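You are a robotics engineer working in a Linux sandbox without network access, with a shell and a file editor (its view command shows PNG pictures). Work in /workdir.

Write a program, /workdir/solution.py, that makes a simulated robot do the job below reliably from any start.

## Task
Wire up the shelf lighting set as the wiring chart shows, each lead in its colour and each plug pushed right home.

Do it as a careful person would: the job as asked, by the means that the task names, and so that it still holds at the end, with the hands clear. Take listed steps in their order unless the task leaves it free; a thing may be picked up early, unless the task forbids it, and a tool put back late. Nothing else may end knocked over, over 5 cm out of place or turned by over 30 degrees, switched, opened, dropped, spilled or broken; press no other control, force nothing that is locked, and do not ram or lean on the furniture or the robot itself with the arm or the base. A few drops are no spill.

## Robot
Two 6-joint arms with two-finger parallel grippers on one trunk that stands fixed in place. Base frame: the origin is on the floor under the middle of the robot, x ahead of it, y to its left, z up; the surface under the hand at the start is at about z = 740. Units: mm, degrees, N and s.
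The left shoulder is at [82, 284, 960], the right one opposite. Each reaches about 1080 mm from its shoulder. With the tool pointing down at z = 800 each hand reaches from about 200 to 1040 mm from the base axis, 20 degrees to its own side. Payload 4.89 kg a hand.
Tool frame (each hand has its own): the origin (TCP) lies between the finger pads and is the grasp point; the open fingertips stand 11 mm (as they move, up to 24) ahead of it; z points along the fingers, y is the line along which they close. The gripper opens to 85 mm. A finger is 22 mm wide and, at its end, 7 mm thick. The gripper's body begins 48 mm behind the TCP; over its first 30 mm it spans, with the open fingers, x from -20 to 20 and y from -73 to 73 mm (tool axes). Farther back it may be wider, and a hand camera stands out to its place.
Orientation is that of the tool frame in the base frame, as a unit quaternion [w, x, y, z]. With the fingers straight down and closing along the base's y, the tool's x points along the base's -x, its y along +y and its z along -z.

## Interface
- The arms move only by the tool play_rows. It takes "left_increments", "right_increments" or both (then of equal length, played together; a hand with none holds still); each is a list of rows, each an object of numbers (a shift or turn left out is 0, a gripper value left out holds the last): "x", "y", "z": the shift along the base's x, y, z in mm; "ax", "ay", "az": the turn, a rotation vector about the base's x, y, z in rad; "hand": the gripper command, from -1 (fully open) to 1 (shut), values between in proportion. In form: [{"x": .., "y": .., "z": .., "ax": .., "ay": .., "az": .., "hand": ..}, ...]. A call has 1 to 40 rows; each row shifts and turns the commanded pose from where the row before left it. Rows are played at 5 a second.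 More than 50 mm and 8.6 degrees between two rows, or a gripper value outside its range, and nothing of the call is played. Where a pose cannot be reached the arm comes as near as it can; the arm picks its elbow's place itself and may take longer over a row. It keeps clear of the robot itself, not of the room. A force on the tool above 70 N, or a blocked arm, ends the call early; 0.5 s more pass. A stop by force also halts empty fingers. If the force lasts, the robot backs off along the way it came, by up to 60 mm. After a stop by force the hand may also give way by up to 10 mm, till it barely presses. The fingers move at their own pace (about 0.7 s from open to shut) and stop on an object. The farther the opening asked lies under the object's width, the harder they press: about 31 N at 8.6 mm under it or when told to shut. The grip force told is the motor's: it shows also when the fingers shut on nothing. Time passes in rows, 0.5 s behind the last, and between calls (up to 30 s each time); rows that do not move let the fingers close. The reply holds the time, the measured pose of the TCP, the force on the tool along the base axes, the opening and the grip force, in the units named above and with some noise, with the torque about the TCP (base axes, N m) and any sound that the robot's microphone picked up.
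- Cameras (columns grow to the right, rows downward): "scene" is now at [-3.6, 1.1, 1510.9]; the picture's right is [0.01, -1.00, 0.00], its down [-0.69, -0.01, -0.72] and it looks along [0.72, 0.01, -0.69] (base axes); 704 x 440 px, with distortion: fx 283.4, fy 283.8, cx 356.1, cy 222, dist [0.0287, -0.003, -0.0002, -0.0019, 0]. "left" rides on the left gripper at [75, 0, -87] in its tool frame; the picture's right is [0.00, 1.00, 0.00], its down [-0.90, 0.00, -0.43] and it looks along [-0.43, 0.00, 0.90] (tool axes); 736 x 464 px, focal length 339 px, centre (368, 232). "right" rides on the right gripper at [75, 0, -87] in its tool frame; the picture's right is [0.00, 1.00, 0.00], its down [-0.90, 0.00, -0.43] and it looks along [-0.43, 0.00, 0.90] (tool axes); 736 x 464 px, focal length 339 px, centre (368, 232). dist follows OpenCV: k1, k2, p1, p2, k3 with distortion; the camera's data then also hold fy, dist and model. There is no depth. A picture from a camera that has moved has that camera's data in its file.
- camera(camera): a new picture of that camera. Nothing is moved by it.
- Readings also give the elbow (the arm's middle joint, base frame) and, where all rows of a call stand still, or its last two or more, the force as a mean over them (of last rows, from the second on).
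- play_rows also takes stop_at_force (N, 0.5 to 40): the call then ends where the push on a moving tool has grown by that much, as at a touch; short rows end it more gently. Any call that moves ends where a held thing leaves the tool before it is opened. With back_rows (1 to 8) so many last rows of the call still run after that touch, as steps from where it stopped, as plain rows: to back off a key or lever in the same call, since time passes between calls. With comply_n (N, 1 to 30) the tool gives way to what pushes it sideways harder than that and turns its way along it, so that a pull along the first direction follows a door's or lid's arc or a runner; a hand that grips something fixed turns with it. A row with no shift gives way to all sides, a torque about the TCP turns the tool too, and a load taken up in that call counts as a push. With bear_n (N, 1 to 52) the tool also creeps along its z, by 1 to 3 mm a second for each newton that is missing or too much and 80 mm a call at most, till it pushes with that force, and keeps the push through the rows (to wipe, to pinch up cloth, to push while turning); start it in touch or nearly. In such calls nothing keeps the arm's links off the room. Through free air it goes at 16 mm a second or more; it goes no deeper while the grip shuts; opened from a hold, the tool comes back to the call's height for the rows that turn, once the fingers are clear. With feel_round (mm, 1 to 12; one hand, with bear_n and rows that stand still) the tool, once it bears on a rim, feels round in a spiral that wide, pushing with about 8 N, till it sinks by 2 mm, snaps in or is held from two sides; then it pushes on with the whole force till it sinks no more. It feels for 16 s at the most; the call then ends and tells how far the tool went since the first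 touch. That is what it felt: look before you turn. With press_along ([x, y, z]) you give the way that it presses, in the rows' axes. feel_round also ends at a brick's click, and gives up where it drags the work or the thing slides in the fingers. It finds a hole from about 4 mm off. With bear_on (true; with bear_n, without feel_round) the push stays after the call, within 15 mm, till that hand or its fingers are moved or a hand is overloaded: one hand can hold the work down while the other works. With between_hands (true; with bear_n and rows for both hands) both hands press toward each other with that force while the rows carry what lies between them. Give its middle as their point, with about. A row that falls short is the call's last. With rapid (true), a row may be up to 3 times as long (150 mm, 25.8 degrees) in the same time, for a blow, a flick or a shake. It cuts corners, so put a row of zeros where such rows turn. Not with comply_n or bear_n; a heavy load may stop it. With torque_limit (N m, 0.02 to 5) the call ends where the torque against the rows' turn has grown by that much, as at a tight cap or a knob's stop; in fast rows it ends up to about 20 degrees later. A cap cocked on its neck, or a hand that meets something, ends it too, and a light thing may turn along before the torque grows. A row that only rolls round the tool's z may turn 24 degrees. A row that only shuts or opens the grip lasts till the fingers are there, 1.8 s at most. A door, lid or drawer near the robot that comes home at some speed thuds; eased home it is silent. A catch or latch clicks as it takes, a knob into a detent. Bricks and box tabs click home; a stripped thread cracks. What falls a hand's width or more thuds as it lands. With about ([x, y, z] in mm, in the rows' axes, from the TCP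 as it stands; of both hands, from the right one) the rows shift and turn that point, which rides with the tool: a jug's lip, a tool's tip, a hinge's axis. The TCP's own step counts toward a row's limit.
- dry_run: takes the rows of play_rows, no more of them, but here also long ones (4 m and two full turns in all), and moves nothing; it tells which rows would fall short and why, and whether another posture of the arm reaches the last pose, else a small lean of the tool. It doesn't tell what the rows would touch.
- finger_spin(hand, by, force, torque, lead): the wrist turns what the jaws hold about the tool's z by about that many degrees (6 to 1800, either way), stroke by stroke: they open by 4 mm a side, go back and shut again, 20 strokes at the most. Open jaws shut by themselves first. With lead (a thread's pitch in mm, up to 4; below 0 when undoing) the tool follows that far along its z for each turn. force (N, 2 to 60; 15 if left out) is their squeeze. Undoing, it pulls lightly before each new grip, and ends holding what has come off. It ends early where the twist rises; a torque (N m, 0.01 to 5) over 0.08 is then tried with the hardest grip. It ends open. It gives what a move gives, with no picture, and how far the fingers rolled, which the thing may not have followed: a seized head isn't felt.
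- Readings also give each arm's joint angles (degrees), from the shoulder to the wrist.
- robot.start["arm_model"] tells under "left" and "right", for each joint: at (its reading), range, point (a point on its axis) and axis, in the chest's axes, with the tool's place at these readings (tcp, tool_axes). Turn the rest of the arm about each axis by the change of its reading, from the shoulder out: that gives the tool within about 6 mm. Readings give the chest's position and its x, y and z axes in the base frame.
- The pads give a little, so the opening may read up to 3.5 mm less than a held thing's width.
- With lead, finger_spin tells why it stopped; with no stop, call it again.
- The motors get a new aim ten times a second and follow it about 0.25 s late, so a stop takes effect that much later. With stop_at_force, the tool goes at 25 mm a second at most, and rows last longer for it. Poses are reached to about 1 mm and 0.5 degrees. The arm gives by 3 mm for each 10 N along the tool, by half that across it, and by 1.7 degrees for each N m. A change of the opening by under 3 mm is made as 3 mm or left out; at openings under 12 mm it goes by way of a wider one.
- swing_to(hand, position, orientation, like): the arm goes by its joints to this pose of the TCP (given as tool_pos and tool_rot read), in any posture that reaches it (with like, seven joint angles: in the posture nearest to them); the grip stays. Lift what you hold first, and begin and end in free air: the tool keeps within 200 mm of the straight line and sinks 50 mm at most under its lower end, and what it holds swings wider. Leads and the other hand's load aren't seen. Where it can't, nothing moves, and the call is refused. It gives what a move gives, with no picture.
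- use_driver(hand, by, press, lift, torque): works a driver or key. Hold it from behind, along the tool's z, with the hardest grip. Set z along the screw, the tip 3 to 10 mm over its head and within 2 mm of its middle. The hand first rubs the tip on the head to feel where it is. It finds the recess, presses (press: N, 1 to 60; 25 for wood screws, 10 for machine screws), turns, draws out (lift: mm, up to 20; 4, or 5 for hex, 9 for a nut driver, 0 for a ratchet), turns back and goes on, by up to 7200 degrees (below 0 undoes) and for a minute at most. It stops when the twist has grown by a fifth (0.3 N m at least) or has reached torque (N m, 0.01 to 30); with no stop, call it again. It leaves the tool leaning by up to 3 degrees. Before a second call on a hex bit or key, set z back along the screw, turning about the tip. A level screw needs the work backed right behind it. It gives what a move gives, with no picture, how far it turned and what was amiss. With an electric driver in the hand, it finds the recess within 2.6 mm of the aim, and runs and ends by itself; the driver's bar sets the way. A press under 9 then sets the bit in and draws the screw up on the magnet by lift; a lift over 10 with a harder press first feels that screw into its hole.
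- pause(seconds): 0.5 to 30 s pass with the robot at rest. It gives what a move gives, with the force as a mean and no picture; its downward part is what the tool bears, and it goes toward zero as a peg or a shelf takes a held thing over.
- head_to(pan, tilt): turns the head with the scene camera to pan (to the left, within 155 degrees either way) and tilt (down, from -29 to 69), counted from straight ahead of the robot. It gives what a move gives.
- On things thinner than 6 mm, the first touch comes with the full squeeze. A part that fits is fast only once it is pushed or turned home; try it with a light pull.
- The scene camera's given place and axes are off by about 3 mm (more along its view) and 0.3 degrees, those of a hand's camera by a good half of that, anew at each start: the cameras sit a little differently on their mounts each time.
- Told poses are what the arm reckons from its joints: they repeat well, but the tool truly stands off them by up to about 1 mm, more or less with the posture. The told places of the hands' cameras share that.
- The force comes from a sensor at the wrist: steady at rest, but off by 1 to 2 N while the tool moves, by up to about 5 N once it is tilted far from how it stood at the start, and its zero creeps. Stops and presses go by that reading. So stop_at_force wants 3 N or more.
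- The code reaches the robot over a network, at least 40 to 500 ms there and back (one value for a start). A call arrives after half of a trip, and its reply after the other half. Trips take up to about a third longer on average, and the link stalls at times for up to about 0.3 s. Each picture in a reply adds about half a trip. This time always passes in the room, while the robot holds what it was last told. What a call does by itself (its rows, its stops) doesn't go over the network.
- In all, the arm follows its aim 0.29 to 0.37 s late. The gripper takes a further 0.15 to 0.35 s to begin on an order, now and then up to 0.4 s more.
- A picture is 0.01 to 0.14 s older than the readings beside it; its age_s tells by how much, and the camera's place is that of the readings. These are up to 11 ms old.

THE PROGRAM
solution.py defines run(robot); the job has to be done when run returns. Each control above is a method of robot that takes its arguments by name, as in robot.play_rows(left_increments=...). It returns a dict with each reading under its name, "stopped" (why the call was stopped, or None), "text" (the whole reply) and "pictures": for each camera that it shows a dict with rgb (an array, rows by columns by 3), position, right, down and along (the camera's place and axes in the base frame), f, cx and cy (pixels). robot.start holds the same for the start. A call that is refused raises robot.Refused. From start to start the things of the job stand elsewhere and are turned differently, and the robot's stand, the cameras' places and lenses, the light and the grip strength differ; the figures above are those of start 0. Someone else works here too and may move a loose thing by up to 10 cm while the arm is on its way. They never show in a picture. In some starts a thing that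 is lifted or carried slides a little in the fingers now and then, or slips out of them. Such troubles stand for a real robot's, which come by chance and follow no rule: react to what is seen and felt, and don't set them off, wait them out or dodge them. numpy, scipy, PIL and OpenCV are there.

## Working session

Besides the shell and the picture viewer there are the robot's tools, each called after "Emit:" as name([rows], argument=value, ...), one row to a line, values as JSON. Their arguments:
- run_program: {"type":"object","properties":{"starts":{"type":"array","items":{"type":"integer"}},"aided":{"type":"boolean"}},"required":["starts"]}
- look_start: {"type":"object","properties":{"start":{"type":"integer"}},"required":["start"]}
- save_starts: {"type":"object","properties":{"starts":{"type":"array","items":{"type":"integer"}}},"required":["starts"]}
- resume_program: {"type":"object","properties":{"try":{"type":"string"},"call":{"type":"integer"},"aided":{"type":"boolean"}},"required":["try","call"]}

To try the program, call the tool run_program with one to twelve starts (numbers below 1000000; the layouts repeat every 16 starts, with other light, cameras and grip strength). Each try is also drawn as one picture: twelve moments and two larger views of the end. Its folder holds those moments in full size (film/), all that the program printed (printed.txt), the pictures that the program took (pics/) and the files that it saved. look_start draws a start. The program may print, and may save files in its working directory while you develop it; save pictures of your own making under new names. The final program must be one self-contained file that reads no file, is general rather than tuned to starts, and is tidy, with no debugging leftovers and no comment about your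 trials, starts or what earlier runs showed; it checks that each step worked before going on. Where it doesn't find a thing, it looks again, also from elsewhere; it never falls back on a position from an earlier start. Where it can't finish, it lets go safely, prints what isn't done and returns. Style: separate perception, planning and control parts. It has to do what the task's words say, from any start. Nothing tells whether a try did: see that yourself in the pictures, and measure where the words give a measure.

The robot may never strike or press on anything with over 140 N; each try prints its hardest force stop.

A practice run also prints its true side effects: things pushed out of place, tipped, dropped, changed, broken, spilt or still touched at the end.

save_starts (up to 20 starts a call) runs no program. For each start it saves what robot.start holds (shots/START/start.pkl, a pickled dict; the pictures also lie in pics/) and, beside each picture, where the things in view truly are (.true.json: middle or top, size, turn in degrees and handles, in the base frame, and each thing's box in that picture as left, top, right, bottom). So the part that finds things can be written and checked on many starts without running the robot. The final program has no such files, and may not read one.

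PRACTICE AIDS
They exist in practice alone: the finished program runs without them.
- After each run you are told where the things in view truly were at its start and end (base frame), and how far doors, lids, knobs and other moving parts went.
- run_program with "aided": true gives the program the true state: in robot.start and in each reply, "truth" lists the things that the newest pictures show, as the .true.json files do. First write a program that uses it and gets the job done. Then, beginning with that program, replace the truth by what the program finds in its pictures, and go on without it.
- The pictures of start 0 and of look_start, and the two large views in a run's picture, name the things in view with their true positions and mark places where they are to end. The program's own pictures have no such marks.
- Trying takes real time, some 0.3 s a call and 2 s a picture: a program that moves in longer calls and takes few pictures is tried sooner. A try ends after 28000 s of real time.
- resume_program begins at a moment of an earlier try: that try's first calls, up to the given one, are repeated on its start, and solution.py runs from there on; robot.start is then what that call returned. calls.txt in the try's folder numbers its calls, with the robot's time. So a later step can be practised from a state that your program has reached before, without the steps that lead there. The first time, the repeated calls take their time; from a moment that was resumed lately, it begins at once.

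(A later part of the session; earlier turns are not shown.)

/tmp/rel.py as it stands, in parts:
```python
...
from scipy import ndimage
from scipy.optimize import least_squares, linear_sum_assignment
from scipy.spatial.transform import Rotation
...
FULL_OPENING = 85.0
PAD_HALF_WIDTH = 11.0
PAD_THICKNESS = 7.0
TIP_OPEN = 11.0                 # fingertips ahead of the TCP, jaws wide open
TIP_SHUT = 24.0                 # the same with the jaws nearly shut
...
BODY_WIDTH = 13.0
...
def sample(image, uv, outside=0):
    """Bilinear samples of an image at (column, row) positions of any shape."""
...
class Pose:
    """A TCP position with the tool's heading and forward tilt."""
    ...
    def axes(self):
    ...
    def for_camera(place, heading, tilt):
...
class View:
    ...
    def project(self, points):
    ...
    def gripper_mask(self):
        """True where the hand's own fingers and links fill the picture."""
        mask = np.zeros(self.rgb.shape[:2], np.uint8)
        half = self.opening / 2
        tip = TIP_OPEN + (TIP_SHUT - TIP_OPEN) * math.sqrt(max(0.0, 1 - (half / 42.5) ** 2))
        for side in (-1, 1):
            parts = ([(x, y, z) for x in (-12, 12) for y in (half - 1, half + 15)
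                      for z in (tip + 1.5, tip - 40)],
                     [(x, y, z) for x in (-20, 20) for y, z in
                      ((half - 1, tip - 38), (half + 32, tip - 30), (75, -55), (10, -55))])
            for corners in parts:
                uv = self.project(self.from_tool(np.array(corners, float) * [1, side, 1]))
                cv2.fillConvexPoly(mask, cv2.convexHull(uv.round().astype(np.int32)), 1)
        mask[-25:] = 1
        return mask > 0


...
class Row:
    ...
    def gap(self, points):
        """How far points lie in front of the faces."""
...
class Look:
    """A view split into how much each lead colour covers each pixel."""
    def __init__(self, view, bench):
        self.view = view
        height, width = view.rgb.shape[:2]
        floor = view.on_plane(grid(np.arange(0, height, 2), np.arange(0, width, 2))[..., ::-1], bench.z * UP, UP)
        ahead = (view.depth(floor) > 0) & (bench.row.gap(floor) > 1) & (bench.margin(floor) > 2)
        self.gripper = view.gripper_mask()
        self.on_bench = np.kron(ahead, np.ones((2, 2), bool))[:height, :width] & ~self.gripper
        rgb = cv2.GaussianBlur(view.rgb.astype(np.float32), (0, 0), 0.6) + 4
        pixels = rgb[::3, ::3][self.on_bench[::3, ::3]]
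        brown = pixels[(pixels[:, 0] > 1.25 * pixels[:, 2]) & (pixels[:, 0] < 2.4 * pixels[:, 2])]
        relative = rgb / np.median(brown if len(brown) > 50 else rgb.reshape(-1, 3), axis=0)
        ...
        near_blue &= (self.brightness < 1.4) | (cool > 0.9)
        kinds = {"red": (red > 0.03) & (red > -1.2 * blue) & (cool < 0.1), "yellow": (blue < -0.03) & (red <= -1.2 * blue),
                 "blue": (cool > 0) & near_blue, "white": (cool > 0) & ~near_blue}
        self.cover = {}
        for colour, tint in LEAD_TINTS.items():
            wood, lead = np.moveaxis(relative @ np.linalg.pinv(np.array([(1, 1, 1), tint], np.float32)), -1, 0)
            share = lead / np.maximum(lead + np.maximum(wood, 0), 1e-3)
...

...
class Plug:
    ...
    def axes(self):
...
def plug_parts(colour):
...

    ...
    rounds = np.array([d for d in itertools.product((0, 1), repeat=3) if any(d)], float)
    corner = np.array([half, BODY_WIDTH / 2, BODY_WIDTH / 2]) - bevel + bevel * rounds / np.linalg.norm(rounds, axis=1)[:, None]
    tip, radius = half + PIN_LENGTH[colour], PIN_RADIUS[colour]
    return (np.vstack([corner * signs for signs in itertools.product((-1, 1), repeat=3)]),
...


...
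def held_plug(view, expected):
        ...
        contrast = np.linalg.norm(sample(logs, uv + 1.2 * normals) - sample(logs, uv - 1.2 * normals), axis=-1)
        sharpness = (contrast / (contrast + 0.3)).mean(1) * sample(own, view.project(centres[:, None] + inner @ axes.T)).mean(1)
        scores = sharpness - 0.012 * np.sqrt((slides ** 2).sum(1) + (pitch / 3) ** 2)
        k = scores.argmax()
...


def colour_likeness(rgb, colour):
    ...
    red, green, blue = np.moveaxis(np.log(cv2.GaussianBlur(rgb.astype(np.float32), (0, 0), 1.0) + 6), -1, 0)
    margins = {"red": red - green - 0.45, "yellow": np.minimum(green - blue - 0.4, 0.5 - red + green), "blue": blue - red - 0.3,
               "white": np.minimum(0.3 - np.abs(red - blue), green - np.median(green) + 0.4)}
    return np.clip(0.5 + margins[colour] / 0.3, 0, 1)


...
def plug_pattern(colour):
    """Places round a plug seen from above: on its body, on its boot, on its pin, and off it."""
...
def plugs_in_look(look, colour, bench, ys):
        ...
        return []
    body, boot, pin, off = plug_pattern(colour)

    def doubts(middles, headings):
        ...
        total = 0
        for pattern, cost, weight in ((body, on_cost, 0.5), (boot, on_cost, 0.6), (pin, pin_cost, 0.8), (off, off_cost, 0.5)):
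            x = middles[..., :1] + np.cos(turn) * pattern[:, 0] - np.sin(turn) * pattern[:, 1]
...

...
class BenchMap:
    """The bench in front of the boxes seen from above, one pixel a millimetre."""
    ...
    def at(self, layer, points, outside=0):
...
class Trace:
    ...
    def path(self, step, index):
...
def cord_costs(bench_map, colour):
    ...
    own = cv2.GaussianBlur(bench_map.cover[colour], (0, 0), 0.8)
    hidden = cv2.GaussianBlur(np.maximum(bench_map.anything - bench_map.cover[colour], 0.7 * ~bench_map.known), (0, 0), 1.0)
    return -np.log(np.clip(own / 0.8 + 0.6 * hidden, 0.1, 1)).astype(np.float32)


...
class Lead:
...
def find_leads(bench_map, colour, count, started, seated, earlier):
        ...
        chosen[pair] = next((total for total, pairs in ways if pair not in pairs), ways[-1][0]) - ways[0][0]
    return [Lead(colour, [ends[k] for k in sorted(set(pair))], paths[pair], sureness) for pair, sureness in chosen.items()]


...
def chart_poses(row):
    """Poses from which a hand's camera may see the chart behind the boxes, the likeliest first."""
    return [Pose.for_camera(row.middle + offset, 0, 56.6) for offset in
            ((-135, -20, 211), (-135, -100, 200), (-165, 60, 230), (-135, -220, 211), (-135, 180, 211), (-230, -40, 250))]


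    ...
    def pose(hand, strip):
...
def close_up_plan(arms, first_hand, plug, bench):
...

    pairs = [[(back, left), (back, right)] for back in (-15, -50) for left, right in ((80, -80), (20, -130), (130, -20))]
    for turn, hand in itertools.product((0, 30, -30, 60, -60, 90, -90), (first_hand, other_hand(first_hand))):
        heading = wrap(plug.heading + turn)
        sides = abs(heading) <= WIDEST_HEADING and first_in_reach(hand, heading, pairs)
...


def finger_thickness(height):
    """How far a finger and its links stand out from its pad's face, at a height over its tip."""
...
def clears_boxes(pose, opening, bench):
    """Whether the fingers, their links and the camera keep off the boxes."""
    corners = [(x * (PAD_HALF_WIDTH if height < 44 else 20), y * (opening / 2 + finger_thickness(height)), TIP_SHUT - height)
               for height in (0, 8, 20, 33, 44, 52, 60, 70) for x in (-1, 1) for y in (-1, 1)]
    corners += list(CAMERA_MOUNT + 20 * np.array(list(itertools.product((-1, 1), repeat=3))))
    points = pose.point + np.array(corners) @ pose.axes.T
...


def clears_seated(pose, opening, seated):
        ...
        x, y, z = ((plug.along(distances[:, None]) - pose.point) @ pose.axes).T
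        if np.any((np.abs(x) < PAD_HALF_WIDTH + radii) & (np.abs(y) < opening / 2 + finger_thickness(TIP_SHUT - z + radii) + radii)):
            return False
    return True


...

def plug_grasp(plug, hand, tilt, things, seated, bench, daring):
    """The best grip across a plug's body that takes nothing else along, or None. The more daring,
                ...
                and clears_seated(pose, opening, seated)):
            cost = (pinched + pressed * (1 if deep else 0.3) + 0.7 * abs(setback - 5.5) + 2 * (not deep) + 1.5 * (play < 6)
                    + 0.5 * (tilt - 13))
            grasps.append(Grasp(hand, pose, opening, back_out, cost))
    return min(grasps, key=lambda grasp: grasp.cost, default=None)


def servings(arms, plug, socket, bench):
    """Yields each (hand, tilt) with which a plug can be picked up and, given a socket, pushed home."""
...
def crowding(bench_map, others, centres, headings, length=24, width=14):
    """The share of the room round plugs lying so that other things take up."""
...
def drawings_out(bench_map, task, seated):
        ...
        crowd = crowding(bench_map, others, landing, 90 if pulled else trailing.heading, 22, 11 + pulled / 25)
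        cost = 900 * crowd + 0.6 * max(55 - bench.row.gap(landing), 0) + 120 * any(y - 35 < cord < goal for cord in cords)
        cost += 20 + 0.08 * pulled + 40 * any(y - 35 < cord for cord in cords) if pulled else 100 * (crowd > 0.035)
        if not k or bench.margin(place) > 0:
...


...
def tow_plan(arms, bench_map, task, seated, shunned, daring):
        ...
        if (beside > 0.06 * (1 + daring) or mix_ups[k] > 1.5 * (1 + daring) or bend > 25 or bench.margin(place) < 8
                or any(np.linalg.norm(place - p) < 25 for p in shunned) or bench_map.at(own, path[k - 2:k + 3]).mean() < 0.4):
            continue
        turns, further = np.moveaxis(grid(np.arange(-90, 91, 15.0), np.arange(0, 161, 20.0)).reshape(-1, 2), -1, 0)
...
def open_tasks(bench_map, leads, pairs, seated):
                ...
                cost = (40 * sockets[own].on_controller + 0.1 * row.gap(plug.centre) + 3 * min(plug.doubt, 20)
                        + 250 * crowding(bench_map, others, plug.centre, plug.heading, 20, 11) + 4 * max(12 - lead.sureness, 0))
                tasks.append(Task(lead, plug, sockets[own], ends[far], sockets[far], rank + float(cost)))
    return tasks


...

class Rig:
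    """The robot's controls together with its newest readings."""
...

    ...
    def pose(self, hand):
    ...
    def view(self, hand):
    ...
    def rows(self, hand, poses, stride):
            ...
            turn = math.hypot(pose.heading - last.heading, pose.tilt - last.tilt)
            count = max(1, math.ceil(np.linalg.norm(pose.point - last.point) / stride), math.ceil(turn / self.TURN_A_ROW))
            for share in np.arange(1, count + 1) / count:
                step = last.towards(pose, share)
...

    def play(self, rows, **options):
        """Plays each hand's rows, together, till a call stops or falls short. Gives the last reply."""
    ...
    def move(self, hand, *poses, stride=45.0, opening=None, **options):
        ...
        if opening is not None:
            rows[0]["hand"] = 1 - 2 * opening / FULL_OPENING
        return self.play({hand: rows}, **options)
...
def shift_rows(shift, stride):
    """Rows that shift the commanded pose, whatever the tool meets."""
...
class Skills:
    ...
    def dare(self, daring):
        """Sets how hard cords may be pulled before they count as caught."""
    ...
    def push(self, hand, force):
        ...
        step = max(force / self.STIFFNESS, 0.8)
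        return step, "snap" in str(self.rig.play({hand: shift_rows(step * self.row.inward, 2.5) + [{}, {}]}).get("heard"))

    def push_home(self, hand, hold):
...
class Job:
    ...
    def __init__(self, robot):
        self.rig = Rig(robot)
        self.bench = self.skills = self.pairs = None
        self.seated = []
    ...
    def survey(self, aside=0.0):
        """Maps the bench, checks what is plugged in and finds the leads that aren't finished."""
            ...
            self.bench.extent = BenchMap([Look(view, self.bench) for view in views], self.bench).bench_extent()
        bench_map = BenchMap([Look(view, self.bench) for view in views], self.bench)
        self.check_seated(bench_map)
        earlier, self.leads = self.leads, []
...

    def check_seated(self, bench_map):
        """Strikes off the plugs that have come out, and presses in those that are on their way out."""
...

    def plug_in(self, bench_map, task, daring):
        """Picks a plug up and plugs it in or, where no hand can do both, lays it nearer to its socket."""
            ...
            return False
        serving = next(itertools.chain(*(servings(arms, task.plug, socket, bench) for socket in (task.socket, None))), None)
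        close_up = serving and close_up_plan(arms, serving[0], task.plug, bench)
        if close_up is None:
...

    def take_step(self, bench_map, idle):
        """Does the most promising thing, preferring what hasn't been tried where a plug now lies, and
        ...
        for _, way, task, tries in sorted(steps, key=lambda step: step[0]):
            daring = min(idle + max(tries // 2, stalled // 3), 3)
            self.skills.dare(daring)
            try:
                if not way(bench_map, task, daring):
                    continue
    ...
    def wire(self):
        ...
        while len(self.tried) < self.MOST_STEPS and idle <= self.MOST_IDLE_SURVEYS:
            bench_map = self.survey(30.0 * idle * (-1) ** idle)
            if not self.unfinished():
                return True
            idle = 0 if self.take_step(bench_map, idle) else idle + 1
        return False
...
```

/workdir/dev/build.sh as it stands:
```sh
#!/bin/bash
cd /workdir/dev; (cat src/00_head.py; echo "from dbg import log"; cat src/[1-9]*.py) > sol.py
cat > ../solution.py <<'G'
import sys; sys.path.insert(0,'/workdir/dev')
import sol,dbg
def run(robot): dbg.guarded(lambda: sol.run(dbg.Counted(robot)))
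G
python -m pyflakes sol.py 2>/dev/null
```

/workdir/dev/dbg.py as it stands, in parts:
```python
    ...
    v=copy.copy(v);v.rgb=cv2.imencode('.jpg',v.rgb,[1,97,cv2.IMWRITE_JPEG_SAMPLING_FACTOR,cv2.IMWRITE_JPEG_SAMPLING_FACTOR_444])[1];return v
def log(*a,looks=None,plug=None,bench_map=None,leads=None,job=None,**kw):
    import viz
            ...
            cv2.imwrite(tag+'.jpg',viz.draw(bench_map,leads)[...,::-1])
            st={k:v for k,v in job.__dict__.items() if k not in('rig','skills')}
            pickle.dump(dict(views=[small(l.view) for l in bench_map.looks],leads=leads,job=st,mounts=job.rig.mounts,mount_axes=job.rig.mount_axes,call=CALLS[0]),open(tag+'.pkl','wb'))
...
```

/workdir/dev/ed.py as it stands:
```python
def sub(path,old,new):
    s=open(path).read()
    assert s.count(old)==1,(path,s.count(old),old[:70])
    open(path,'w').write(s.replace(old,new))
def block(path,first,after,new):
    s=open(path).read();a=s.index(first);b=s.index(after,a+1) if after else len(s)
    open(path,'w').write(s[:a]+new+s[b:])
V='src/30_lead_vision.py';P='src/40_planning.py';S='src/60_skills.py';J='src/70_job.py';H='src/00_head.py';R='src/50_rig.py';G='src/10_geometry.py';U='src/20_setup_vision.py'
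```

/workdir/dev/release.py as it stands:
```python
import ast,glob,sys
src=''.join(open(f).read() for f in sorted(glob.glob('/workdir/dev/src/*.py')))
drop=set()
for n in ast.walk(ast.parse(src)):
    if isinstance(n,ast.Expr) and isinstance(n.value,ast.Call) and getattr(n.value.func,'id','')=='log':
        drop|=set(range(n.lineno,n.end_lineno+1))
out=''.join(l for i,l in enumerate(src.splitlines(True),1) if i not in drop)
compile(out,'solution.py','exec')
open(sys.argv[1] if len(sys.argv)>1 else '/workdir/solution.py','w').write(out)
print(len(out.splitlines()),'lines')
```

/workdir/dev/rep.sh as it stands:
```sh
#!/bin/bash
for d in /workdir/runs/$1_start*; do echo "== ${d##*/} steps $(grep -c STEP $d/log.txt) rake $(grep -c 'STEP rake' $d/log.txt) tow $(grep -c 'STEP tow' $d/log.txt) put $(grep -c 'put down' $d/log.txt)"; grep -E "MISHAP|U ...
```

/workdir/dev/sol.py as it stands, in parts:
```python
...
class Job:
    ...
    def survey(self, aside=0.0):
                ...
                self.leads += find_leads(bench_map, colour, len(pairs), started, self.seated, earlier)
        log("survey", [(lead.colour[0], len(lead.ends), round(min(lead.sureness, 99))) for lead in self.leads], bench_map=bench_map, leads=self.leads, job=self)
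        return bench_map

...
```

```bash
cd /workdir/dev; cat > e.py <<'E'
from ed import *
import re
sub(H,'import least_squares, linear_sum_assignment','import linear_sum_assignment')
sub(H,'PAD_THICKNESS = 7.0\n','')
sub(V,'''        kinds = {"red": (red > 0.03) & (red > -1.2 * blue) & (cool < 0.1), "yellow": (blue < -0.03) & (red <= -1.2 * blue),
                 "blue": (cool > 0) & near_blue, "white": (cool > 0) & ~near_blue}
''','''        kinds = {"red": (red > 0.03) & (red > -1.2 * blue) & (cool < 0.1),
                 "yellow": (blue < -0.03) & (red <= -1.2 * blue),
                 "blue": (cool > 0) & near_blue,
                 "white": (cool > 0) & ~near_blue}
''')
sub(V,'''    corner = np.array([half, BODY_WIDTH / 2, BODY_WIDTH / 2]) - bevel + bevel * rounds / np.linalg.norm(rounds, axis=1)[:, None]
''','''    rounds /= np.linalg.norm(rounds, axis=1, keepdims=True)
    corner = np.array([half, BODY_WIDTH / 2, BODY_WIDTH / 2]) + bevel * (rounds - 1)
''')
sub(V,'''        sharpness = (contrast / (contrast + 0.3)).mean(1) * sample(own, view.project(centres[:, None] + inner @ axes.T)).mean(1)
''','''        filling = sample(own, view.project(centres[:, None] + inner @ axes.T))
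        sharpness = (contrast / (contrast + 0.3)).mean(1) * filling.mean(1)
''')
sub(V,'''    margins = {"red": red - green - 0.45, "yellow": np.minimum(green - blue - 0.4, 0.5 - red + green), "blue": blue - red - 0.3,
''','''    margins = {"red": red - green - 0.45,
               "yellow": np.minimum(green - blue - 0.4, 0.5 - red + green),
               "blue": blue - red - 0.3,
''')
sub(V,'''    body, boot, pin, off = plug_pattern(colour)
''','''    parts = list(zip(plug_pattern(colour), (on_cost, on_cost, pin_cost, off_cost), (0.5, 0.6, 0.8, 0.5)))
''')
sub(V,'''in ((body, on_cost, 0.5), (boot, on_cost, 0.6), (pin, pin_cost, 0.8), (off, off_cost, 0.5)):''','in parts:')
sub(V,'''    hidden = cv2.GaussianBlur(np.maximum(bench_map.anything - bench_map.cover[colour], 0.7 * ~bench_map.known), (0, 0), 1.0)
''','''    hidden = np.maximum(bench_map.anything - bench_map.cover[colour], 0.7 * ~bench_map.known)
    hidden = cv2.GaussianBlur(hidden, (0, 0), 1.0)
''')
sub(V,'''paths[pair], sureness) for pair, sureness in chosen.items()]''','''paths[pair], sureness)
            for pair, sureness in chosen.items()]''')
sub(P,'''    return [Pose.for_camera(row.middle + offset, 0, 56.6) for offset in
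            ((-135, -20, 211), (-135, -100, 200), (-165, 60, 230), (-135, -220, 211), (-135, 180, 211), (-230, -40, 250))]
''','''    offsets = ((-135, -20, 211), (-135, -100, 200), (-165, 60, 230),
               (-135, -220, 211), (-135, 180, 211), (-230, -40, 250))
    return [Pose.for_camera(row.middle + offset, 0, 56.6) for offset in offsets]
''')
sub(P,'''    pairs = [[(back, left), (back, right)] for back in (-15, -50) for left, right in ((80, -80), (20, -130), (130, -20))]
''','''    pairs = [[(back, left), (back, right)]
             for back in (-15, -50) for left, right in ((80, -80), (20, -130), (130, -20))]
''')
sub(P,'''    corners = [(x * (PAD_HALF_WIDTH if height < 44 else 20), y * (opening / 2 + finger_thickness(height)), TIP_SHUT - height)
''','''    corners = [(x * (PAD_HALF_WIDTH if height < 44 else 20), y * (opening / 2 + finger_thickness(height)),
                TIP_SHUT - height)
''')
sub(P,'''        if np.any((np.abs(x) < PAD_HALF_WIDTH + radii) & (np.abs(y) < opening / 2 + finger_thickness(TIP_SHUT - z + radii) + radii)):
''','''        half_span = opening / 2 + finger_thickness(TIP_SHUT - z + radii)
        if np.any((np.abs(x) < PAD_HALF_WIDTH + radii) & (np.abs(y) < half_span + radii)):
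''')
sub(P,'''            cost = (pinched + pressed * (1 if deep else 0.3) + 0.7 * abs(setback - 5.5) + 2 * (not deep) + 1.5 * (play < 6)
                    + 0.5 * (tilt - 13))
''','''            cost = (pinched + pressed * (1 if deep else 0.3) + 0.7 * abs(setback - 5.5) + 2 * (not deep)
                    + 1.5 * (play < 6) + 0.5 * (tilt - 13))
''')
sub(P,'''        cost = 900 * crowd + 0.6 * max(55 - bench.row.gap(landing), 0) + 120 * any(y - 35 < cord < goal for cord in cords)
''','''        led_back = any(y - 35 < cord < goal for cord in cords)
        cost = 900 * crowd + 0.6 * max(55 - bench.row.gap(landing), 0) + 120 * led_back
''')
sub(P,'''                or any(np.linalg.norm(place - p) < 25 for p in shunned) or bench_map.at(own, path[k - 2:k + 3]).mean() < 0.4):
''','''                or any(np.linalg.norm(place - other) < 25 for other in shunned)
                or bench_map.at(own, path[k - 2:k + 3]).mean() < 0.4):
''')
sub(P,'''                        + 250 * crowding(bench_map, others, plug.centre, plug.heading, 20, 11) + 4 * max(12 - lead.sureness, 0))
''','''                        + 250 * crowding(bench_map, others, plug.centre, plug.heading, 20, 11)
                        + 4 * max(12 - lead.sureness, 0))
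''')
sub(R,'''            count = max(1, math.ceil(np.linalg.norm(pose.point - last.point) / stride), math.ceil(turn / self.TURN_A_ROW))
''','''            count = math.ceil(max(1, np.linalg.norm(pose.point - last.point) / stride, turn / self.TURN_A_ROW))
''')
sub(R,'''class Rig:''','''def grip_command(opening):
    return max(1 - 2 * opening / FULL_OPENING, -1.0)


class Rig:''')
s=open(R).read();a,b=s.split('class Rig:');open(R,'w').write(a+'class Rig:'+b.replace('1 - 2 * opening / FULL_OPENING','grip_command(opening)'))
sub(S,'''        return step, "snap" in str(self.rig.play({hand: shift_rows(step * self.row.inward, 2.5) + [{}, {}]}).get("heard"))
''','''        reply = self.rig.play({hand: shift_rows(step * self.row.inward, 2.5) + [{}, {}]})
        return step, "snap" in str(reply.get("heard"))
''')
sub(J,'''        serving = next(itertools.chain(*(servings(arms, task.plug, socket, bench) for socket in (task.socket, None))), None)
''','''        serving = next((way for socket in (task.socket, None) for way in servings(arms, task.plug, socket, bench)), None)
''')
# the newest map and the daring become the job's state
sub(J,'self.bench = self.skills = self.pairs = None','self.bench = self.map = self.skills = self.pairs = None\n        self.daring = 0')
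sub(J,'''        bench_map = BenchMap([Look(view, self.bench) for view in views], self.bench)
        self.check_seated(bench_map)''','''        self.map = BenchMap([Look(view, self.bench) for view in views], self.bench)
        self.check_seated()''')
sub(J,'bench_map=bench_map, leads=self.leads, job=self)\n        return bench_map','bench_map_=self.map, leads=self.leads, job=self)')
s=open(J).read()
s=s.replace('(self, bench_map, task, daring)','(self, task)').replace('(self, bench_map)','(self)').replace('(self, bench_map, idle)','(self, idle)')
s=s.replace('way(bench_map, task, daring)','way(task)').replace('bench_map = self.survey(','self.survey(').replace('self.take_step(bench_map, idle)','self.take_step(idle)')
s=re.sub(r'\bbench_map\b','self.map',s).replace('bench_map_=','bench_map=')
s=s.replace(', daring)',', self.daring)').replace('            daring = min(','            self.daring = min(').replace('dare(daring)','dare(self.daring)')
open(J,'w').write(s)
sub('dbg.py',"('rig','skills')","('rig','skills','map')")
E
python e.py && ./build.sh; python release.py /tmp/rel.py; python unused.py; awk 'length>120{print FNR": "$0}' /tmp/rel.py; sed -n '/^class Job/,$p' /tmp/rel.py
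```

```text
2124 lines
undefined set()
2006:         serving = next((way for socket in (task.socket, None) for way in servings(arms, task.plug, socket, bench)), None)
class Job:
    """Finds the set, then surveys the bench and takes the most promising step till all is wired."""
    MOST_STEPS = 80
    MOST_IDLE_SURVEYS = 4
    CREPT_OUT = 3.5

    def __init__(self, robot):
        self.rig = Rig(robot)
        self.bench = self.map = self.skills = self.pairs = None
        self.daring = 0
        self.seated = []
        self.leads = []
        self.tried = []             # (way, place of the plug) of the steps taken
        self.shunned = []           # places where cords were gripped
        self.counts = []            # how many plugs were seated before each step
        self.crept = []             # plugs that were seen to stand off their sockets

    def find_sockets(self):
        rig = self.rig
        for shift in ((0, 0, 0), (0, 60, 0), (-25, -60, 10), (-50, 110, 20), (-50, -110, 20)):
            views = {hand: [] for hand in HANDS}
            for poses in socket_search_poses(shift):
                rig.travel(poses, FULL_OPENING)
                for hand in HANDS:
                    views[hand].append(rig.view(hand))
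            for hand in HANDS:
                rig.calibrate(hand, views[hand])
            row = find_row(views["left"] + views["right"], BENCH_Z)
            if row is not None and name_sockets(row):
                return row
        raise Mishap("the set's sockets weren't all found")

    def find_chart(self, row):
        for pose in chart_poses(row):
            hand = hands_for(pose.point)[0]
            self.rig.reach(hand, pose, FULL_OPENING)
            chart = read_chart(self.rig.view(hand))
            if chart is not None:
                return chart
        raise Mishap("the wiring chart couldn't be read")

    def survey(self, aside=0.0):
        """Maps the bench, checks what is plugged in and finds the leads that aren't finished."""
        views = []
        for poses in survey_poses(self.bench.row, aside):
            self.rig.travel(poses, FULL_OPENING)
            views += [self.rig.view(hand) for hand in HANDS]
        if self.bench.extent is None:
            self.bench.extent = BenchMap([Look(view, self.bench) for view in views], self.bench).bench_extent()
        self.map = BenchMap([Look(view, self.bench) for view in views], self.bench)
        self.check_seated()
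        earlier, self.leads = self.leads, []
        for colour in COLOURS:
            pairs = [pair for pair in self.unfinished() if pair[0].colour == colour]
            started = [plug for plug in self.seated if any(plug.socket in pair for pair in pairs)]
            if pairs:
                self.leads += find_leads(self.map, colour, len(pairs), started, self.seated, earlier)

    def check_seated(self):
        """Strikes off the plugs that have come out, and presses in those that are on their way out."""
        standoffs = np.nan_to_num([self.map.standoff(plug) for plug in self.seated])
        usual = np.median(np.r_[standoffs, 1.0, 1.0])
        for plug, standoff in zip(list(self.seated), standoffs):
            if self.map.shows_seated(plug) and standoff < usual + self.CREPT_OUT or self.crept.count(plug) >= 3:
                continue
            if self.skills.socket_is_empty(plug.socket):
                print(f"The plug in {plug.socket.name} has come out.")
                self.seated.remove(plug)
            else:
                self.crept.append(plug)
                self.press_again(plug)

    def press_again(self, plug):
        """Pushes a seated plug right home, and tells whether that went smoothly."""
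        plan = pressing_plan(self.rig.arms, plug)
        try:
            if plan is None:
                raise Mishap("it is out of reach")
            self.skills.press_again(*plan)
        except Mishap as mishap:
            print(f"Couldn't press the plug in {plug.socket.name} again: {mishap}.")
            return False
        return True

    def unfinished(self):
        taken = {plug.socket for plug in self.seated}
        return [pair for pair in self.pairs if not set(pair) <= taken]

    def plug_in(self, task):
        """Picks a plug up and plugs it in or, where no hand can do both, lays it nearer to its socket."""
        arms, skills, bench = self.rig.arms, self.skills, self.bench
        if np.isinf(task.plug.doubt) or bench.margin(task.plug.centre) < 3:
            return False
        serving = next((way for socket in (task.socket, None) for way in servings(arms, task.plug, socket, bench)), None)
        close_up = serving and close_up_plan(arms, serving[0], task.plug, bench)
        if close_up is None:
            return False
        plug, things = skills.inspect(*close_up, task.plug)
        pick = pick_plan(arms, self.map, task, plug, things, self.seated, self.daring)
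        if pick is None:
            raise Mishap("there is no room for the fingers")
        hand, hold = pick.grasp.hand, skills.pick(plug, pick.grasp)
        near = task.socket.point - 130 * bench.row.inward
        try:
            if pick.via is not None:
                skills.carry_over(hand, hold, pick.via.centre, pick.via.heading)
            if pick.direct:
                skills.plug_in(hand, hold, task.socket)
                self.seated.append(seated_plug(task.socket, bench.row))
                task.lead.note_move(task.plug, self.seated[-1])
        except CordCaught:
            near = plug.centre
            raise
        finally:
            if skills.holds_plug(hand):
                place = resting_place(arms, hand, self.map, task, near) or plug
                task.lead.note_move(task.plug, skills.put_down(hand, hold, place))
        return True

    def rake(self, task):
        if np.isinf(task.plug.doubt) or self.bench.row.gap(task.plug.centre) > 52:
            return False
        plan = rake_plan(self.rig.arms, task.plug, self.seated, self.bench)
        if plan is not None:
            self.skills.rake(plan[0], task.plug, plan[1])
        return plan is not None

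    def tow(self, task):
        plan = tow_plan(self.rig.arms, self.map, task, self.seated, self.shunned[-4:], self.daring)
        if plan is not None:
            self.shunned.append(plan.place)
            self.skills.tow(task.lead.colour, plan)
        return plan is not None

    def take_step(self, idle):
        """Does the most promising thing, preferring what hasn't been tried where a plug now lies, and
        daring more the longer no plug has gone in. Tells whether there was anything to do."""
        self.counts.append(len(self.seated))
        stalled = len(self.counts) - 1 - int(np.argmax(self.counts))
        steps = []
        for task in open_tasks(self.map, self.leads, self.pairs, self.seated):
            tries = [name for name, place in self.tried if np.linalg.norm(place - task.plug.centre) < 5]
            for way, effort in ((self.plug_in, 0), (self.rake, 10), (self.tow, 160)):
                steps.append((task.rank + effort + 330 * tries.count(way.__name__), way, task, len(tries)))
        for _, way, task, tries in sorted(steps, key=lambda step: step[0]):
            self.daring = min(idle + max(tries // 2, stalled // 3), 3)
            self.skills.dare(self.daring)
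            try:
                if not way(task):
                    continue
            except Mishap as mishap:
                print(f"Trying anew with the {task.plug.colour} plug for {task.socket.name}: {mishap}.")
            self.tried.append((way.__name__, task.plug.centre))
            return True
        return False

    def wire(self):
        """Takes steps till every plug is in, and tells whether it came to that."""
        idle = 0
        while len(self.tried) < self.MOST_STEPS and idle <= self.MOST_IDLE_SURVEYS:
            self.survey(30.0 * idle * (-1) ** idle)
            if not self.unfinished():
                return True
            idle = 0 if self.take_step(idle) else idle + 1
        return False

    def press_all_home(self):
        """Pushes every plug once more, since a tug on its cord draws a plug out too little to be seen.
        Where the fingers have met a cord on the way, the other plugs are gone over again."""
        plugs = sorted(self.seated, key=lambda plug: plug.centre[1])
        smooth = [plug for plug in plugs if self.press_again(plug)]
        if len(smooth) < len(plugs):
            for plug in [plug for plug in plugs if plug not in smooth] + smooth:
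                self.press_again(plug)

    def work(self):
        while True:
            complete = self.wire()
            self.press_all_home()
            self.survey()
            if not (complete and self.unfinished()):
                return

    def clear_hands(self):
        for hand in HANDS:
            if self.skills is not None and self.skills.holds_plug(hand):
                self.skills.let_go_among_cords(hand, 24.0)
        self.rig.travel({hand: parking(hand) for hand in HANDS})

    def report(self):
        if self.pairs is None:
            print("Not done: nothing is wired.")
            return
        for inner, outer in self.pairs:
            state = "Not done" if (inner, outer) in self.unfinished() else "Done"
            print(f"{state}: {inner.colour} lead from {inner.name} to {outer.name}.")

    def run(self):
        try:
            row = self.find_sockets()
            self.bench = Bench(BENCH_Z, row)
            self.skills = Skills(self.rig, self.bench)
            self.pairs = wiring(row, self.find_chart(row))
            self.work()
        except Mishap as mishap:
            print(f"Giving up: {mishap}.")
        self.clear_hands()
        self.report()


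def run(robot):
    Job(robot).run()
```

```bash
cd /workdir/dev; cat > e.py <<'E'
from ed import *
sub(J,'''        serving = next((way for socket in (task.socket, None) for way in servings(arms, task.plug, socket, bench)), None)
''','''        ways = (way for socket in (task.socket, None) for way in servings(arms, task.plug, socket, bench))
        serving = next(ways, None)
''')
E
python e.py && ./build.sh
```

```text
(no output)
```

Emit:
run_program(starts=[34,35,43,50,51,59,32,37], aided=true)

```text
start 34: the program ran to its end; ended at 1580 s after 768 calls; force stops 0; side effects: none; picture: runs/018_start34/film.png
truly, at the start (base frame, mm): red lead middle [681.0, -34.0, 744.0]; red plug middle [717.0, 217.0, 746.0], turned -3.0 degrees; red plug middle [664.0, -290.0, 746.0], turned 168.0 degrees; yellow lead middle [856.0, -38.0, 743.0]; yellow plug middle [842.0, 223.0, 746.0], turned 2.0 degrees; yellow plug middle [869.0, -299.0, 746.0], turned -176.0 degrees; blue lead middle [856.0, 82.0, 743.0]; blue plug middle [862.0, 344.0, 746.0], turned 0.0 degrees; blue plug middle [849.0, -179.0, 748.0], turned -174.0 degrees; white lead middle [652.0, -140.0, 743.0]; white plug middle [657.0, 121.0, 746.0], turned -1.0 degrees; white plug middle [647.0, -401.0, 746.0], turned 179.0 degrees; white lead middle [683.0, -116.0, 743.0]; white plug middle [696.0, 138.0, 747.0], turned -19.0 degrees; white plug middle [694.0, -371.0, 746.0], turned 166.0 degrees; white lead middle [791.0, -218.0, 743.0]
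truly, at the end (base frame, mm): red lead middle [758.0, 188.0, 750.0]; red plug middle [881.0, 325.0, 764.0], turned -90.0 degrees; red plug middle [881.0, 55.0, 764.0], turned -90.0 degrees; yellow lead middle [766.0, 167.0, 749.0]; yellow plug middle [883.0, 235.0, 764.0], turned -90.0 degrees; yellow plug middle [883.0, 20.0, 764.0], turned -90.0 degrees; blue lead middle [776.0, 128.0, 754.0]; blue plug middle [883.0, 145.0, 764.0], turned -90.0 degrees; blue plug middle [883.0, -15.0, 764.0], turned 65.0 degrees; white lead middle [769.0, -218.0, 753.0]; white plug middle [881.0, -50.0, 764.0], turned -90.0 degrees; white plug middle [881.0, -378.0, 764.0], turned -90.0 degrees; white lead middle [747.0, -162.0, 749.0]; white plug middle [881.0, -85.0, 764.0], turned -90.0 degrees; white plug middle [881.0, -230.0, 764.0], turned -90.0 degrees; white lead middle [748.0, -219.0, 749.0]
done 7, not done 0

start 35: the program ran to its end; ended at 1249 s after 753 calls; force stops 0; side effects: none; picture: runs/018_start35/film.png
truly, at the start (base frame, mm): red lead middle [678.0, 207.0, 743.0]; red plug middle [693.0, 466.0, 746.0], turned -3.0 degrees; red plug middle [670.0, -53.0, 746.0], turned 178.0 degrees; yellow lead middle [682.0, 120.0, 744.0]; yellow plug middle [685.0, 382.0, 749.0], turned -4.0 degrees; yellow plug middle [678.0, -143.0, 748.0], turned 179.0 degrees; blue lead middle [821.0, 208.0, 743.0]; blue plug middle [762.0, 464.0, 746.0], turned 12.0 degrees; blue plug middle [880.0, -46.0, 746.0], turned 179.0 degrees; white lead middle [650.0, 43.0, 743.0]; white plug middle [643.0, 304.0, 746.0], turned 2.0 degrees; white plug middle [656.0, -218.0, 746.0], turned -178.0 degrees; white lead middle [693.0, -28.0, 743.0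]; white plug middle [711.0, 232.0, 746.0], turned -6.0 degrees; white plug middle [685.0, -289.0, 746.0], turned -178.0 degrees; white lead middle [795.0, 96.0, 743.0]
truly, at the end (base frame, mm): red lead middle [759.0, 301.0, 749.0]; red plug middle [881.0, 425.0, 764.0], turned -90.0 degrees; red plug middle [881.0, 155.0, 764.0], turned -90.0 degrees; yellow lead middle [754.0, 236.0, 750.0]; yellow plug middle [883.0, 335.0, 764.0], turned -90.0 degrees; yellow plug middle [883.0, 120.0, 764.0], turned -90.0 degrees; blue lead middle [759.0, 204.0, 751.0]; blue plug middle [883.0, 245.0, 764.0], turned -90.0 degrees; blue plug middle [883.0, 85.0, 764.0], turned 30.0 degrees; white lead middle [769.0, -118.0, 752.0]; white plug middle [881.0, 50.0, 764.0], turned -90.0 degrees; white plug middle [881.0, -278.0, 764.0], turned -90.0 degrees; white lead middle [753.0, -37.0, 749.0]; white plug middle [881.0, 15.0, 764.0], turned -90.0 degrees; white plug middle [881.0, -130.0, 764.0], turned -90.0 degrees; white lead middle [755.0, -102.0, 749.0]
done 7, not done 0

start 43: the program ran to its end; ended at 1335 s after 809 calls; force stops 0; side effects: none; picture: runs/018_start43/film.png
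truly, at the start (base frame, mm): red lead middle [665.0, 126.0, 743.0]; red plug middle [667.0, 387.0, 746.0], turned 0.0 degrees; red plug middle [664.0, -136.0, 746.0], turned 180.0 degrees; yellow lead middle [847.0, 61.0, 743.0]; yellow plug middle [845.0, 324.0, 746.0], turned 1.0 degrees; yellow plug middle [849.0, -203.0, 746.0], turned 180.0 degrees; blue lead middle [752.0, 143.0, 743.0]; blue plug middle [729.0, 404.0, 746.0], turned 9.0 degrees; blue plug middle [791.0, -116.0, 746.0], turned -174.0 degrees; white lead middle [706.0, 36.0, 743.0]; white plug middle [653.0, 290.0, 747.0], turned 12.0 degrees; white plug middle [746.0, -221.0, 746.0], turned -174.0 degrees; white lead middle [706.0, -93.0, 744.0]; white plug middle [699.0, 165.0, 746.0], turned 7.0 degrees; white plug middle [712.0, -352.0, 746.0], turned -173.0 degrees; white lead middle [768.0, -88.0, 743.0]
truly, at the end (base frame, mm): red lead middle [758.0, 293.0, 751.0]; red plug middle [881.0, 425.0, 764.0], turned -90.0 degrees; red plug middle [881.0, 155.0, 764.0], turned -90.0 degrees; yellow lead middle [760.0, 246.0, 748.0]; yellow plug middle [883.0, 335.0, 764.0], turned -90.0 degrees; yellow plug middle [883.0, 120.0, 764.0], turned -90.0 degrees; blue lead middle [757.0, 197.0, 752.0]; blue plug middle [883.0, 245.0, 764.0], turned -90.0 degrees; blue plug middle [884.0, 85.0, 764.0], turned -95.0 degrees; white lead middle [770.0, -60.0, 752.0]; white plug middle [881.0, 15.0, 764.0], turned -90.0 degrees; white plug middle [881.0, -130.0, 764.0], turned -90.0 degrees; white lead middle [777.0, -167.0, 751.0]; white plug middle [881.0, -20.0, 764.0], turned -90.0 degrees; white plug middle [881.0, -352.0, 764.0], turned -90.0 degrees; white lead middle [782.0, -80.0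, 749.0]
done 7, not done 0

start 50: the program ran to its end; ended at 1262 s after 739 calls; force stops 0; side effects: none; picture: runs/018_start50/film.png
truly, at the start (base frame, mm): red lead middle [681.0, -34.0, 744.0]; red plug middle [717.0, 217.0, 746.0], turned -3.0 degrees; red plug middle [664.0, -290.0, 746.0], turned 168.0 degrees; yellow lead middle [856.0, -38.0, 743.0]; yellow plug middle [842.0, 223.0, 746.0], turned 2.0 degrees; yellow plug middle [869.0, -299.0, 746.0], turned -176.0 degrees; blue lead middle [856.0, 82.0, 743.0]; blue plug middle [862.0, 344.0, 746.0], turned 0.0 degrees; blue plug middle [849.0, -179.0, 748.0], turned -174.0 degrees; white lead middle [652.0, -140.0, 743.0]; white plug middle [657.0, 121.0, 746.0], turned -1.0 degrees; white plug middle [647.0, -401.0, 746.0], turned 179.0 degrees; white lead middle [683.0, -116.0, 743.0]; white plug middle [696.0, 138.0, 747.0], turned -19.0 degrees; white plug middle [694.0, -371.0, 746.0], turned 166.0 degrees; white lead middle [791.0, -218.0, 743.0]
truly, at the end (base frame, mm): red lead middle [758.0, 192.0, 750.0]; red plug middle [881.0, 325.0, 764.0], turned -90.0 degrees; red plug middle [881.0, 55.0, 764.0], turned -90.0 degrees; yellow lead middle [762.0, 158.0, 750.0]; yellow plug middle [883.0, 235.0, 764.0], turned -90.0 degrees; yellow plug middle [883.0, 20.0, 764.0], turned -90.0 degrees; blue lead middle [768.0, 85.0, 749.0]; blue plug middle [883.0, 145.0, 764.0], turned -90.0 degrees; blue plug middle [883.0, -15.0, 764.0], turned -71.0 degrees; white lead middle [769.0, -218.0, 753.0]; white plug middle [881.0, -50.0, 764.0], turned -90.0 degrees; white plug middle [881.0, -378.0, 764.0], turned -90.0 degrees; white lead middle [747.0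, -161.0, 749.0]; white plug middle [881.0, -85.0, 764.0], turned -90.0 degrees; white plug middle [881.0, -230.0, 764.0], turned -90.0 degrees; white lead middle [749.0, -218.0, 749.0]
done 7, not done 0

start 51: the program ran to its end; ended at 1497 s after 860 calls; force stops 0; side effects: none; picture: runs/018_start51/film.png
truly, at the start (base frame, mm): red lead middle [678.0, 207.0, 743.0]; red plug middle [693.0, 466.0, 746.0], turned -3.0 degrees; red plug middle [670.0, -53.0, 746.0], turned 178.0 degrees; yellow lead middle [682.0, 120.0, 744.0]; yellow plug middle [685.0, 382.0, 749.0], turned -4.0 degrees; yellow plug middle [678.0, -143.0, 748.0], turned 179.0 degrees; blue lead middle [821.0, 208.0, 743.0]; blue plug middle [762.0, 464.0, 746.0], turned 12.0 degrees; blue plug middle [880.0, -46.0, 746.0], turned 179.0 degrees; white lead middle [650.0, 43.0, 743.0]; white plug middle [643.0, 304.0, 746.0], turned 2.0 degrees; white plug middle [656.0, -218.0, 746.0], turned -178.0 degrees; white lead middle [693.0, -28.0, 743.0]; white plug middle [711.0, 232.0, 746.0], turned -6.0 degrees; white plug middle [685.0, -289.0, 746.0], turned -178.0 degrees; white lead middle [795.0, 96.0, 743.0]
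truly, at the end (base frame, mm): red lead middle [761.0, 300.0, 750.0]; red plug middle [881.0, 425.0, 764.0], turned -90.0 degrees; red plug middle [881.0, 155.0, 764.0], turned -90.0 degrees; yellow lead middle [753.0, 235.0, 751.0]; yellow plug middle [883.0, 335.0, 764.0], turned -90.0 degrees; yellow plug middle [883.0, 120.0, 764.0], turned -90.0 degrees; blue lead middle [760.0, 201.0, 751.0]; blue plug middle [883.0, 245.0, 764.0], turned -90.0 degrees; blue plug middle [883.0, 85.0, 764.0], turned -75.0 degrees; white lead middle [754.0, -24.0, 750.0]; white plug middle [881.0, 15.0, 764.0], turned -90.0 degrees; white plug middle [881.0, -130.0, 764.0], turned -90.0 degrees; white lead middle [771.0, -184.0, 750.0]; white plug middle [881.0, -20.0, 764.0], turned -90.0 degrees; white plug middle [881.0, -352.0, 764.0], turned -90.0 degrees; white lead middle [803.0, -122.0, 760.0]
done 7, not done 0

start 59: the program ran to its end; ended at 1574 s after 951 calls; force stops 0; side effects: none; picture: runs/018_start59/film.png
truly, at the start (base frame, mm): red lead middle [665.0, 126.0, 743.0]; red plug middle [667.0, 387.0, 746.0], turned 0.0 degrees; red plug middle [664.0, -136.0, 746.0], turned 180.0 degrees; yellow lead middle [847.0, 61.0, 743.0]; yellow plug middle [845.0, 324.0, 746.0], turned 1.0 degrees; yellow plug middle [849.0, -203.0, 746.0], turned 180.0 degrees; blue lead middle [752.0, 143.0, 743.0]; blue plug middle [729.0, 404.0, 746.0], turned 9.0 degrees; blue plug middle [791.0, -116.0, 746.0], turned -174.0 degrees; white lead middle [706.0, 36.0, 743.0]; white plug middle [653.0, 290.0, 747.0], turned 12.0 degrees; white plug middle [746.0, -221.0, 746.0], turned -174.0 degrees; white lead middle [706.0, -93.0, 744.0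]; white plug middle [699.0, 165.0, 746.0], turned 7.0 degrees; white plug middle [712.0, -352.0, 746.0], turned -173.0 degrees; white lead middle [768.0, -88.0, 743.0]
truly, at the end (base frame, mm): red lead middle [758.0, 293.0, 751.0]; red plug middle [881.0, 425.0, 764.0], turned -90.0 degrees; red plug middle [881.0, 155.0, 764.0], turned -90.0 degrees; yellow lead middle [765.0, 211.0, 748.0]; yellow plug middle [883.0, 335.0, 764.0], turned -90.0 degrees; yellow plug middle [883.0, 120.0, 764.0], turned -89.0 degrees; blue lead middle [753.0, 175.0, 749.0]; blue plug middle [883.0, 245.0, 764.0], turned -90.0 degrees; blue plug middle [883.0, 85.0, 764.0], turned -90.0 degrees; white lead middle [779.0, -163.0, 752.0]; white plug middle [881.0, -20.0, 764.0], turned -90.0 degrees; white plug middle [881.0, -352.0, 764.0], turned -90.0 degrees; white lead middle [767.0, -76.0, 750.0]; white plug middle [881.0, 15.0, 764.0], turned -90.0 degrees; white plug middle [881.0, -130.0, 764.0], turned -90.0 degrees; white lead middle [786.0, -73.0, 749.0]
done 7, not done 0

start 32: the program ran to its end; ended at 1536 s after 788 calls; force stops 0; side effects: none; picture: runs/018_start32/film.png
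truly, at the start (base frame, mm): red lead middle [656.0, 198.0, 743.0]; red plug middle [654.0, 460.0, 746.0], turned 0.0 degrees; red plug middle [657.0, -63.0, 746.0], turned -180.0 degrees; yellow lead middle [864.0, 39.0, 743.0]; yellow plug middle [853.0, 300.0, 746.0], turned 2.0 degrees; yellow plug middle [882.0, -223.0, 746.0], turned -176.0 degrees; blue lead middle [757.0, 51.0, 743.0]; blue plug middle [770.0, 314.0, 746.0], turned -3.0 degrees; blue plug middle [746.0, -212.0, 746.0], turned 177.0 degrees; white lead middle [631.0, 55.0, 743.0]; white plug middle [638.0, 316.0, 746.0], turned -2.0 degrees; white plug middle [623.0, -206.0, 746.0], turned 178.0 degrees; white lead middle [696.0, 18.0, 743.0]; white plug middle [711.0, 279.0, 746.0], turned -4.0 degrees; white plug middle [679.0, -243.0, 746.0], turned 176.0 degrees; white lead middle [803.0, -123.0, 744.0]
truly, at the end (base frame, mm): red lead middle [758.0, 293.0, 751.0]; red plug middle [881.0, 425.0, 764.0], turned -90.0 degrees; red plug middle [881.0, 155.0, 764.0], turned -90.0 degrees; yellow lead middle [759.0, 251.0, 747.0]; yellow plug middle [883.0, 335.0, 764.0], turned -90.0 degrees; yellow plug middle [883.0, 120.0, 764.0], turned -90.0 degrees; blue lead middle [754.0, 184.0, 750.0]; blue plug middle [883.0, 245.0, 764.0], turned -90.0 degrees; blue plug middle [883.0, 85.0, 764.0], turned -90.0 degrees; white lead middle [771.0, -109.0, 750.0]; white plug middle [881.0, 50.0, 764.0], turned -90.0 degrees; white plug middle [881.0, -278.0, 764.0], turned -90.0 degrees; white lead middle [767.0, -3.0, 748.0]; white plug middle [881.0, 15.0, 764.0], turned -90.0 degrees; white plug middle [881.0, -130.0, 764.0], turned -90.0 degrees; white lead middle [789.0, -178.0,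 748.0]
done 7, not done 0

start 37: the program ran to its end; ended at 1542 s after 769 calls; force stops 0; side effects: none; picture: runs/018_start37/film.png
truly, at the start (base frame, mm): red lead middle [685.0, -22.0, 743.0]; red plug middle [705.0, 237.0, 746.0], turned -1.0 degrees; red plug middle [678.0, -281.0, 748.0], turned -172.0 degrees; yellow lead middle [757.0, 97.0, 743.0]; yellow plug middle [787.0, 358.0, 746.0], turned -8.0 degrees; yellow plug middle [733.0, -166.0, 749.0], turned 174.0 degrees; blue lead middle [823.0, 30.0, 745.0]; blue plug middle [858.0, 288.0, 746.0], turned 179.0 degrees; blue plug middle [807.0, -225.0, 746.0], turned 19.0 degrees; white lead middle [682.0, -4.0, 743.0]; white plug middle [643.0, 251.0, 746.0], turned -3.0 degrees; white plug middle [740.0, -257.0, 746.0], turned -169.0 degrees; white lead middle [709.0, -192.0, 744.0]; white plug middle [716.0, 58.0, 747.0], turned 22.0 degrees; white plug middle [680.0, -448.0, 746.0], turned 176.0 degrees; white lead middle [817.0, -37.0, 743.0]
truly, at the end (base frame, mm): red lead middle [758.0, 193.0, 750.0]; red plug middle [881.0, 325.0, 764.0], turned -90.0 degrees; red plug middle [881.0, 55.0, 764.0], turned -90.0 degrees; yellow lead middle [760.0, 152.0, 749.0]; yellow plug middle [883.0, 235.0, 764.0], turned -90.0 degrees; yellow plug middle [884.0, 20.0, 764.0], turned -90.0 degrees; blue lead middle [822.0, 113.0, 750.0]; blue plug middle [883.0, 145.0, 764.0], turned 90.0 degrees; blue plug middle [884.0, -15.0, 764.0], turned 90.0 degrees; white lead middle [799.0, -100.0, 753.0]; white plug middle [881.0, -85.0, 764.0], turned -90.0 degrees; white plug middle [881.0, -230.0, 764.0], turned -90.0 degrees; white lead middle [774.0, -203.0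, 749.0]; white plug middle [881.0, -50.0, 764.0], turned -90.0 degrees; white plug middle [881.0, -378.0, 764.0], turned -90.0 degrees; white lead middle [820.0, -151.0, 754.0]
done 7, not done 0
```

```bash
cd /workdir/dev; ./rep.sh 018 | grep -v "PAIRS right 2" | uniq
```

```text
== 018_start32 steps 18 rake 2 tow 1 put 0
[88] MISHAP there is no room for the fingers 
TRUE OUT [-0.4  0.1  0.2 -0.3  0.2  0.3 -0.2 -0.2  nan  nan -0.1  nan -0.   nan]
== 018_start34 steps 17 rake 1 tow 0 put 1
[446] MISHAP the cord is caught 
[541] MISHAP there is no room for the fingers 
TRUE OUT [-0.1  0.4  0.5  0.1  0.6  0.6  0.1  0.1  nan  nan  0.2  nan  0.3  nan]
== 018_start35 steps 16 rake 2 tow 0 put 0
TRUE OUT [ 0.6  0.8  0.5 -0.2 -0.9  0.  -0.6 -0.7  nan  nan -1.1  nan -1.6  nan]
TRUE OUT [ 0.6  0.8  0.5 -0.2  0.1  0.  -0.6 -0.7  nan  nan -1.1  nan -1.6  nan]
== 018_start37 steps 17 rake 2 tow 0 put 1
[65] MISHAP the plug has slid in the fingers 
TRUE OUT [-1.1 -0.3 -0.  -0.3 -0.7  0.4  0.   0.1  nan  nan  0.6  nan  1.   nan]
TRUE OUT [-1.1 -0.3 -0.  -0.3 -0.7 -0.6  0.   0.1  nan  nan  0.6  nan  1.   nan]
== 018_start43 steps 18 rake 2 tow 1 put 0
[312] MISHAP there is no room for the fingers 
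TRUE OUT [1.6 2.4 2.7 2.5 3.1 3.2 nan 2.9 3.  nan 3.3 nan nan 4. ]
TRUE OUT [1.6 2.4 2.7 2.5 3.1 2.2 nan 2.9 3.  nan 3.3 nan nan 4. ]
== 018_start50 steps 17 rake 1 tow 1 put 0
[468] MISHAP there is no room for the fingers 
[491] MISHAP the cord was caught or slipped 
TRUE OUT [-1.4 -0.6 -0.4 -0.7 -0.1  0.  -0.4 -0.3  nan  nan  0.1  nan  0.5  nan]
== 018_start51 steps 20 rake 3 tow 1 put 0
[113] MISHAP there is no room for the fingers 
[393] MISHAP there is no room for the fingers 
[445] TEXT right hand out of reach, approached as far as the arm can: row 3 (row 3: joint 3 at its end (1 is at the shoulder); short by 11.0 mm and 0.0 degrees) 
[445] SHORT carry 
[446] TEXT right hand out of reach, approached as far as the arm can: row 9 (row 9: joint 3 at its end (1 is at the shoulder); short by 9.0 mm and 0.0 degrees) 
[446] SHORT carry 
[447] TEXT right hand out of reach, approached as far as the arm can: row 9 (row 9: joint 3 at its end (1 is at the shoulder); short by 9.0 mm and 0.0 degrees) 
[447] SHORT carry 
TRUE OUT [-0.  -0.5  0.4 -0.1  0.4 -0.6  nan -0.1 -0.1  nan -0.1  nan  nan -0.1]
TRUE OUT [-0.   0.5  0.4 -0.1  0.4  0.4  nan -0.1 -0.1  nan -0.1  nan  nan -0.1]
== 018_start59 steps 25 rake 2 tow 4 put 1
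[240] MISHAP there is no room for the fingers 
[265] MISHAP the cord was caught or slipped 
[284] MISHAP there is no room for the fingers 
[309] MISHAP the cord was caught or slipped 
[341] MISHAP the cord is caught 
[415] MISHAP there is no room for the fingers 
[474] MISHAP there is no room for the fingers 
TRUE OUT [0.3 0.8 0.8 0.3 0.8 0.8 nan 0.3 2.3 nan 0.3 nan nan 2.2]
TRUE OUT [0.3 0.8 0.8 0.3 0.8 0.8 nan 0.3 0.3 nan 0.3 nan nan 0.2]
```

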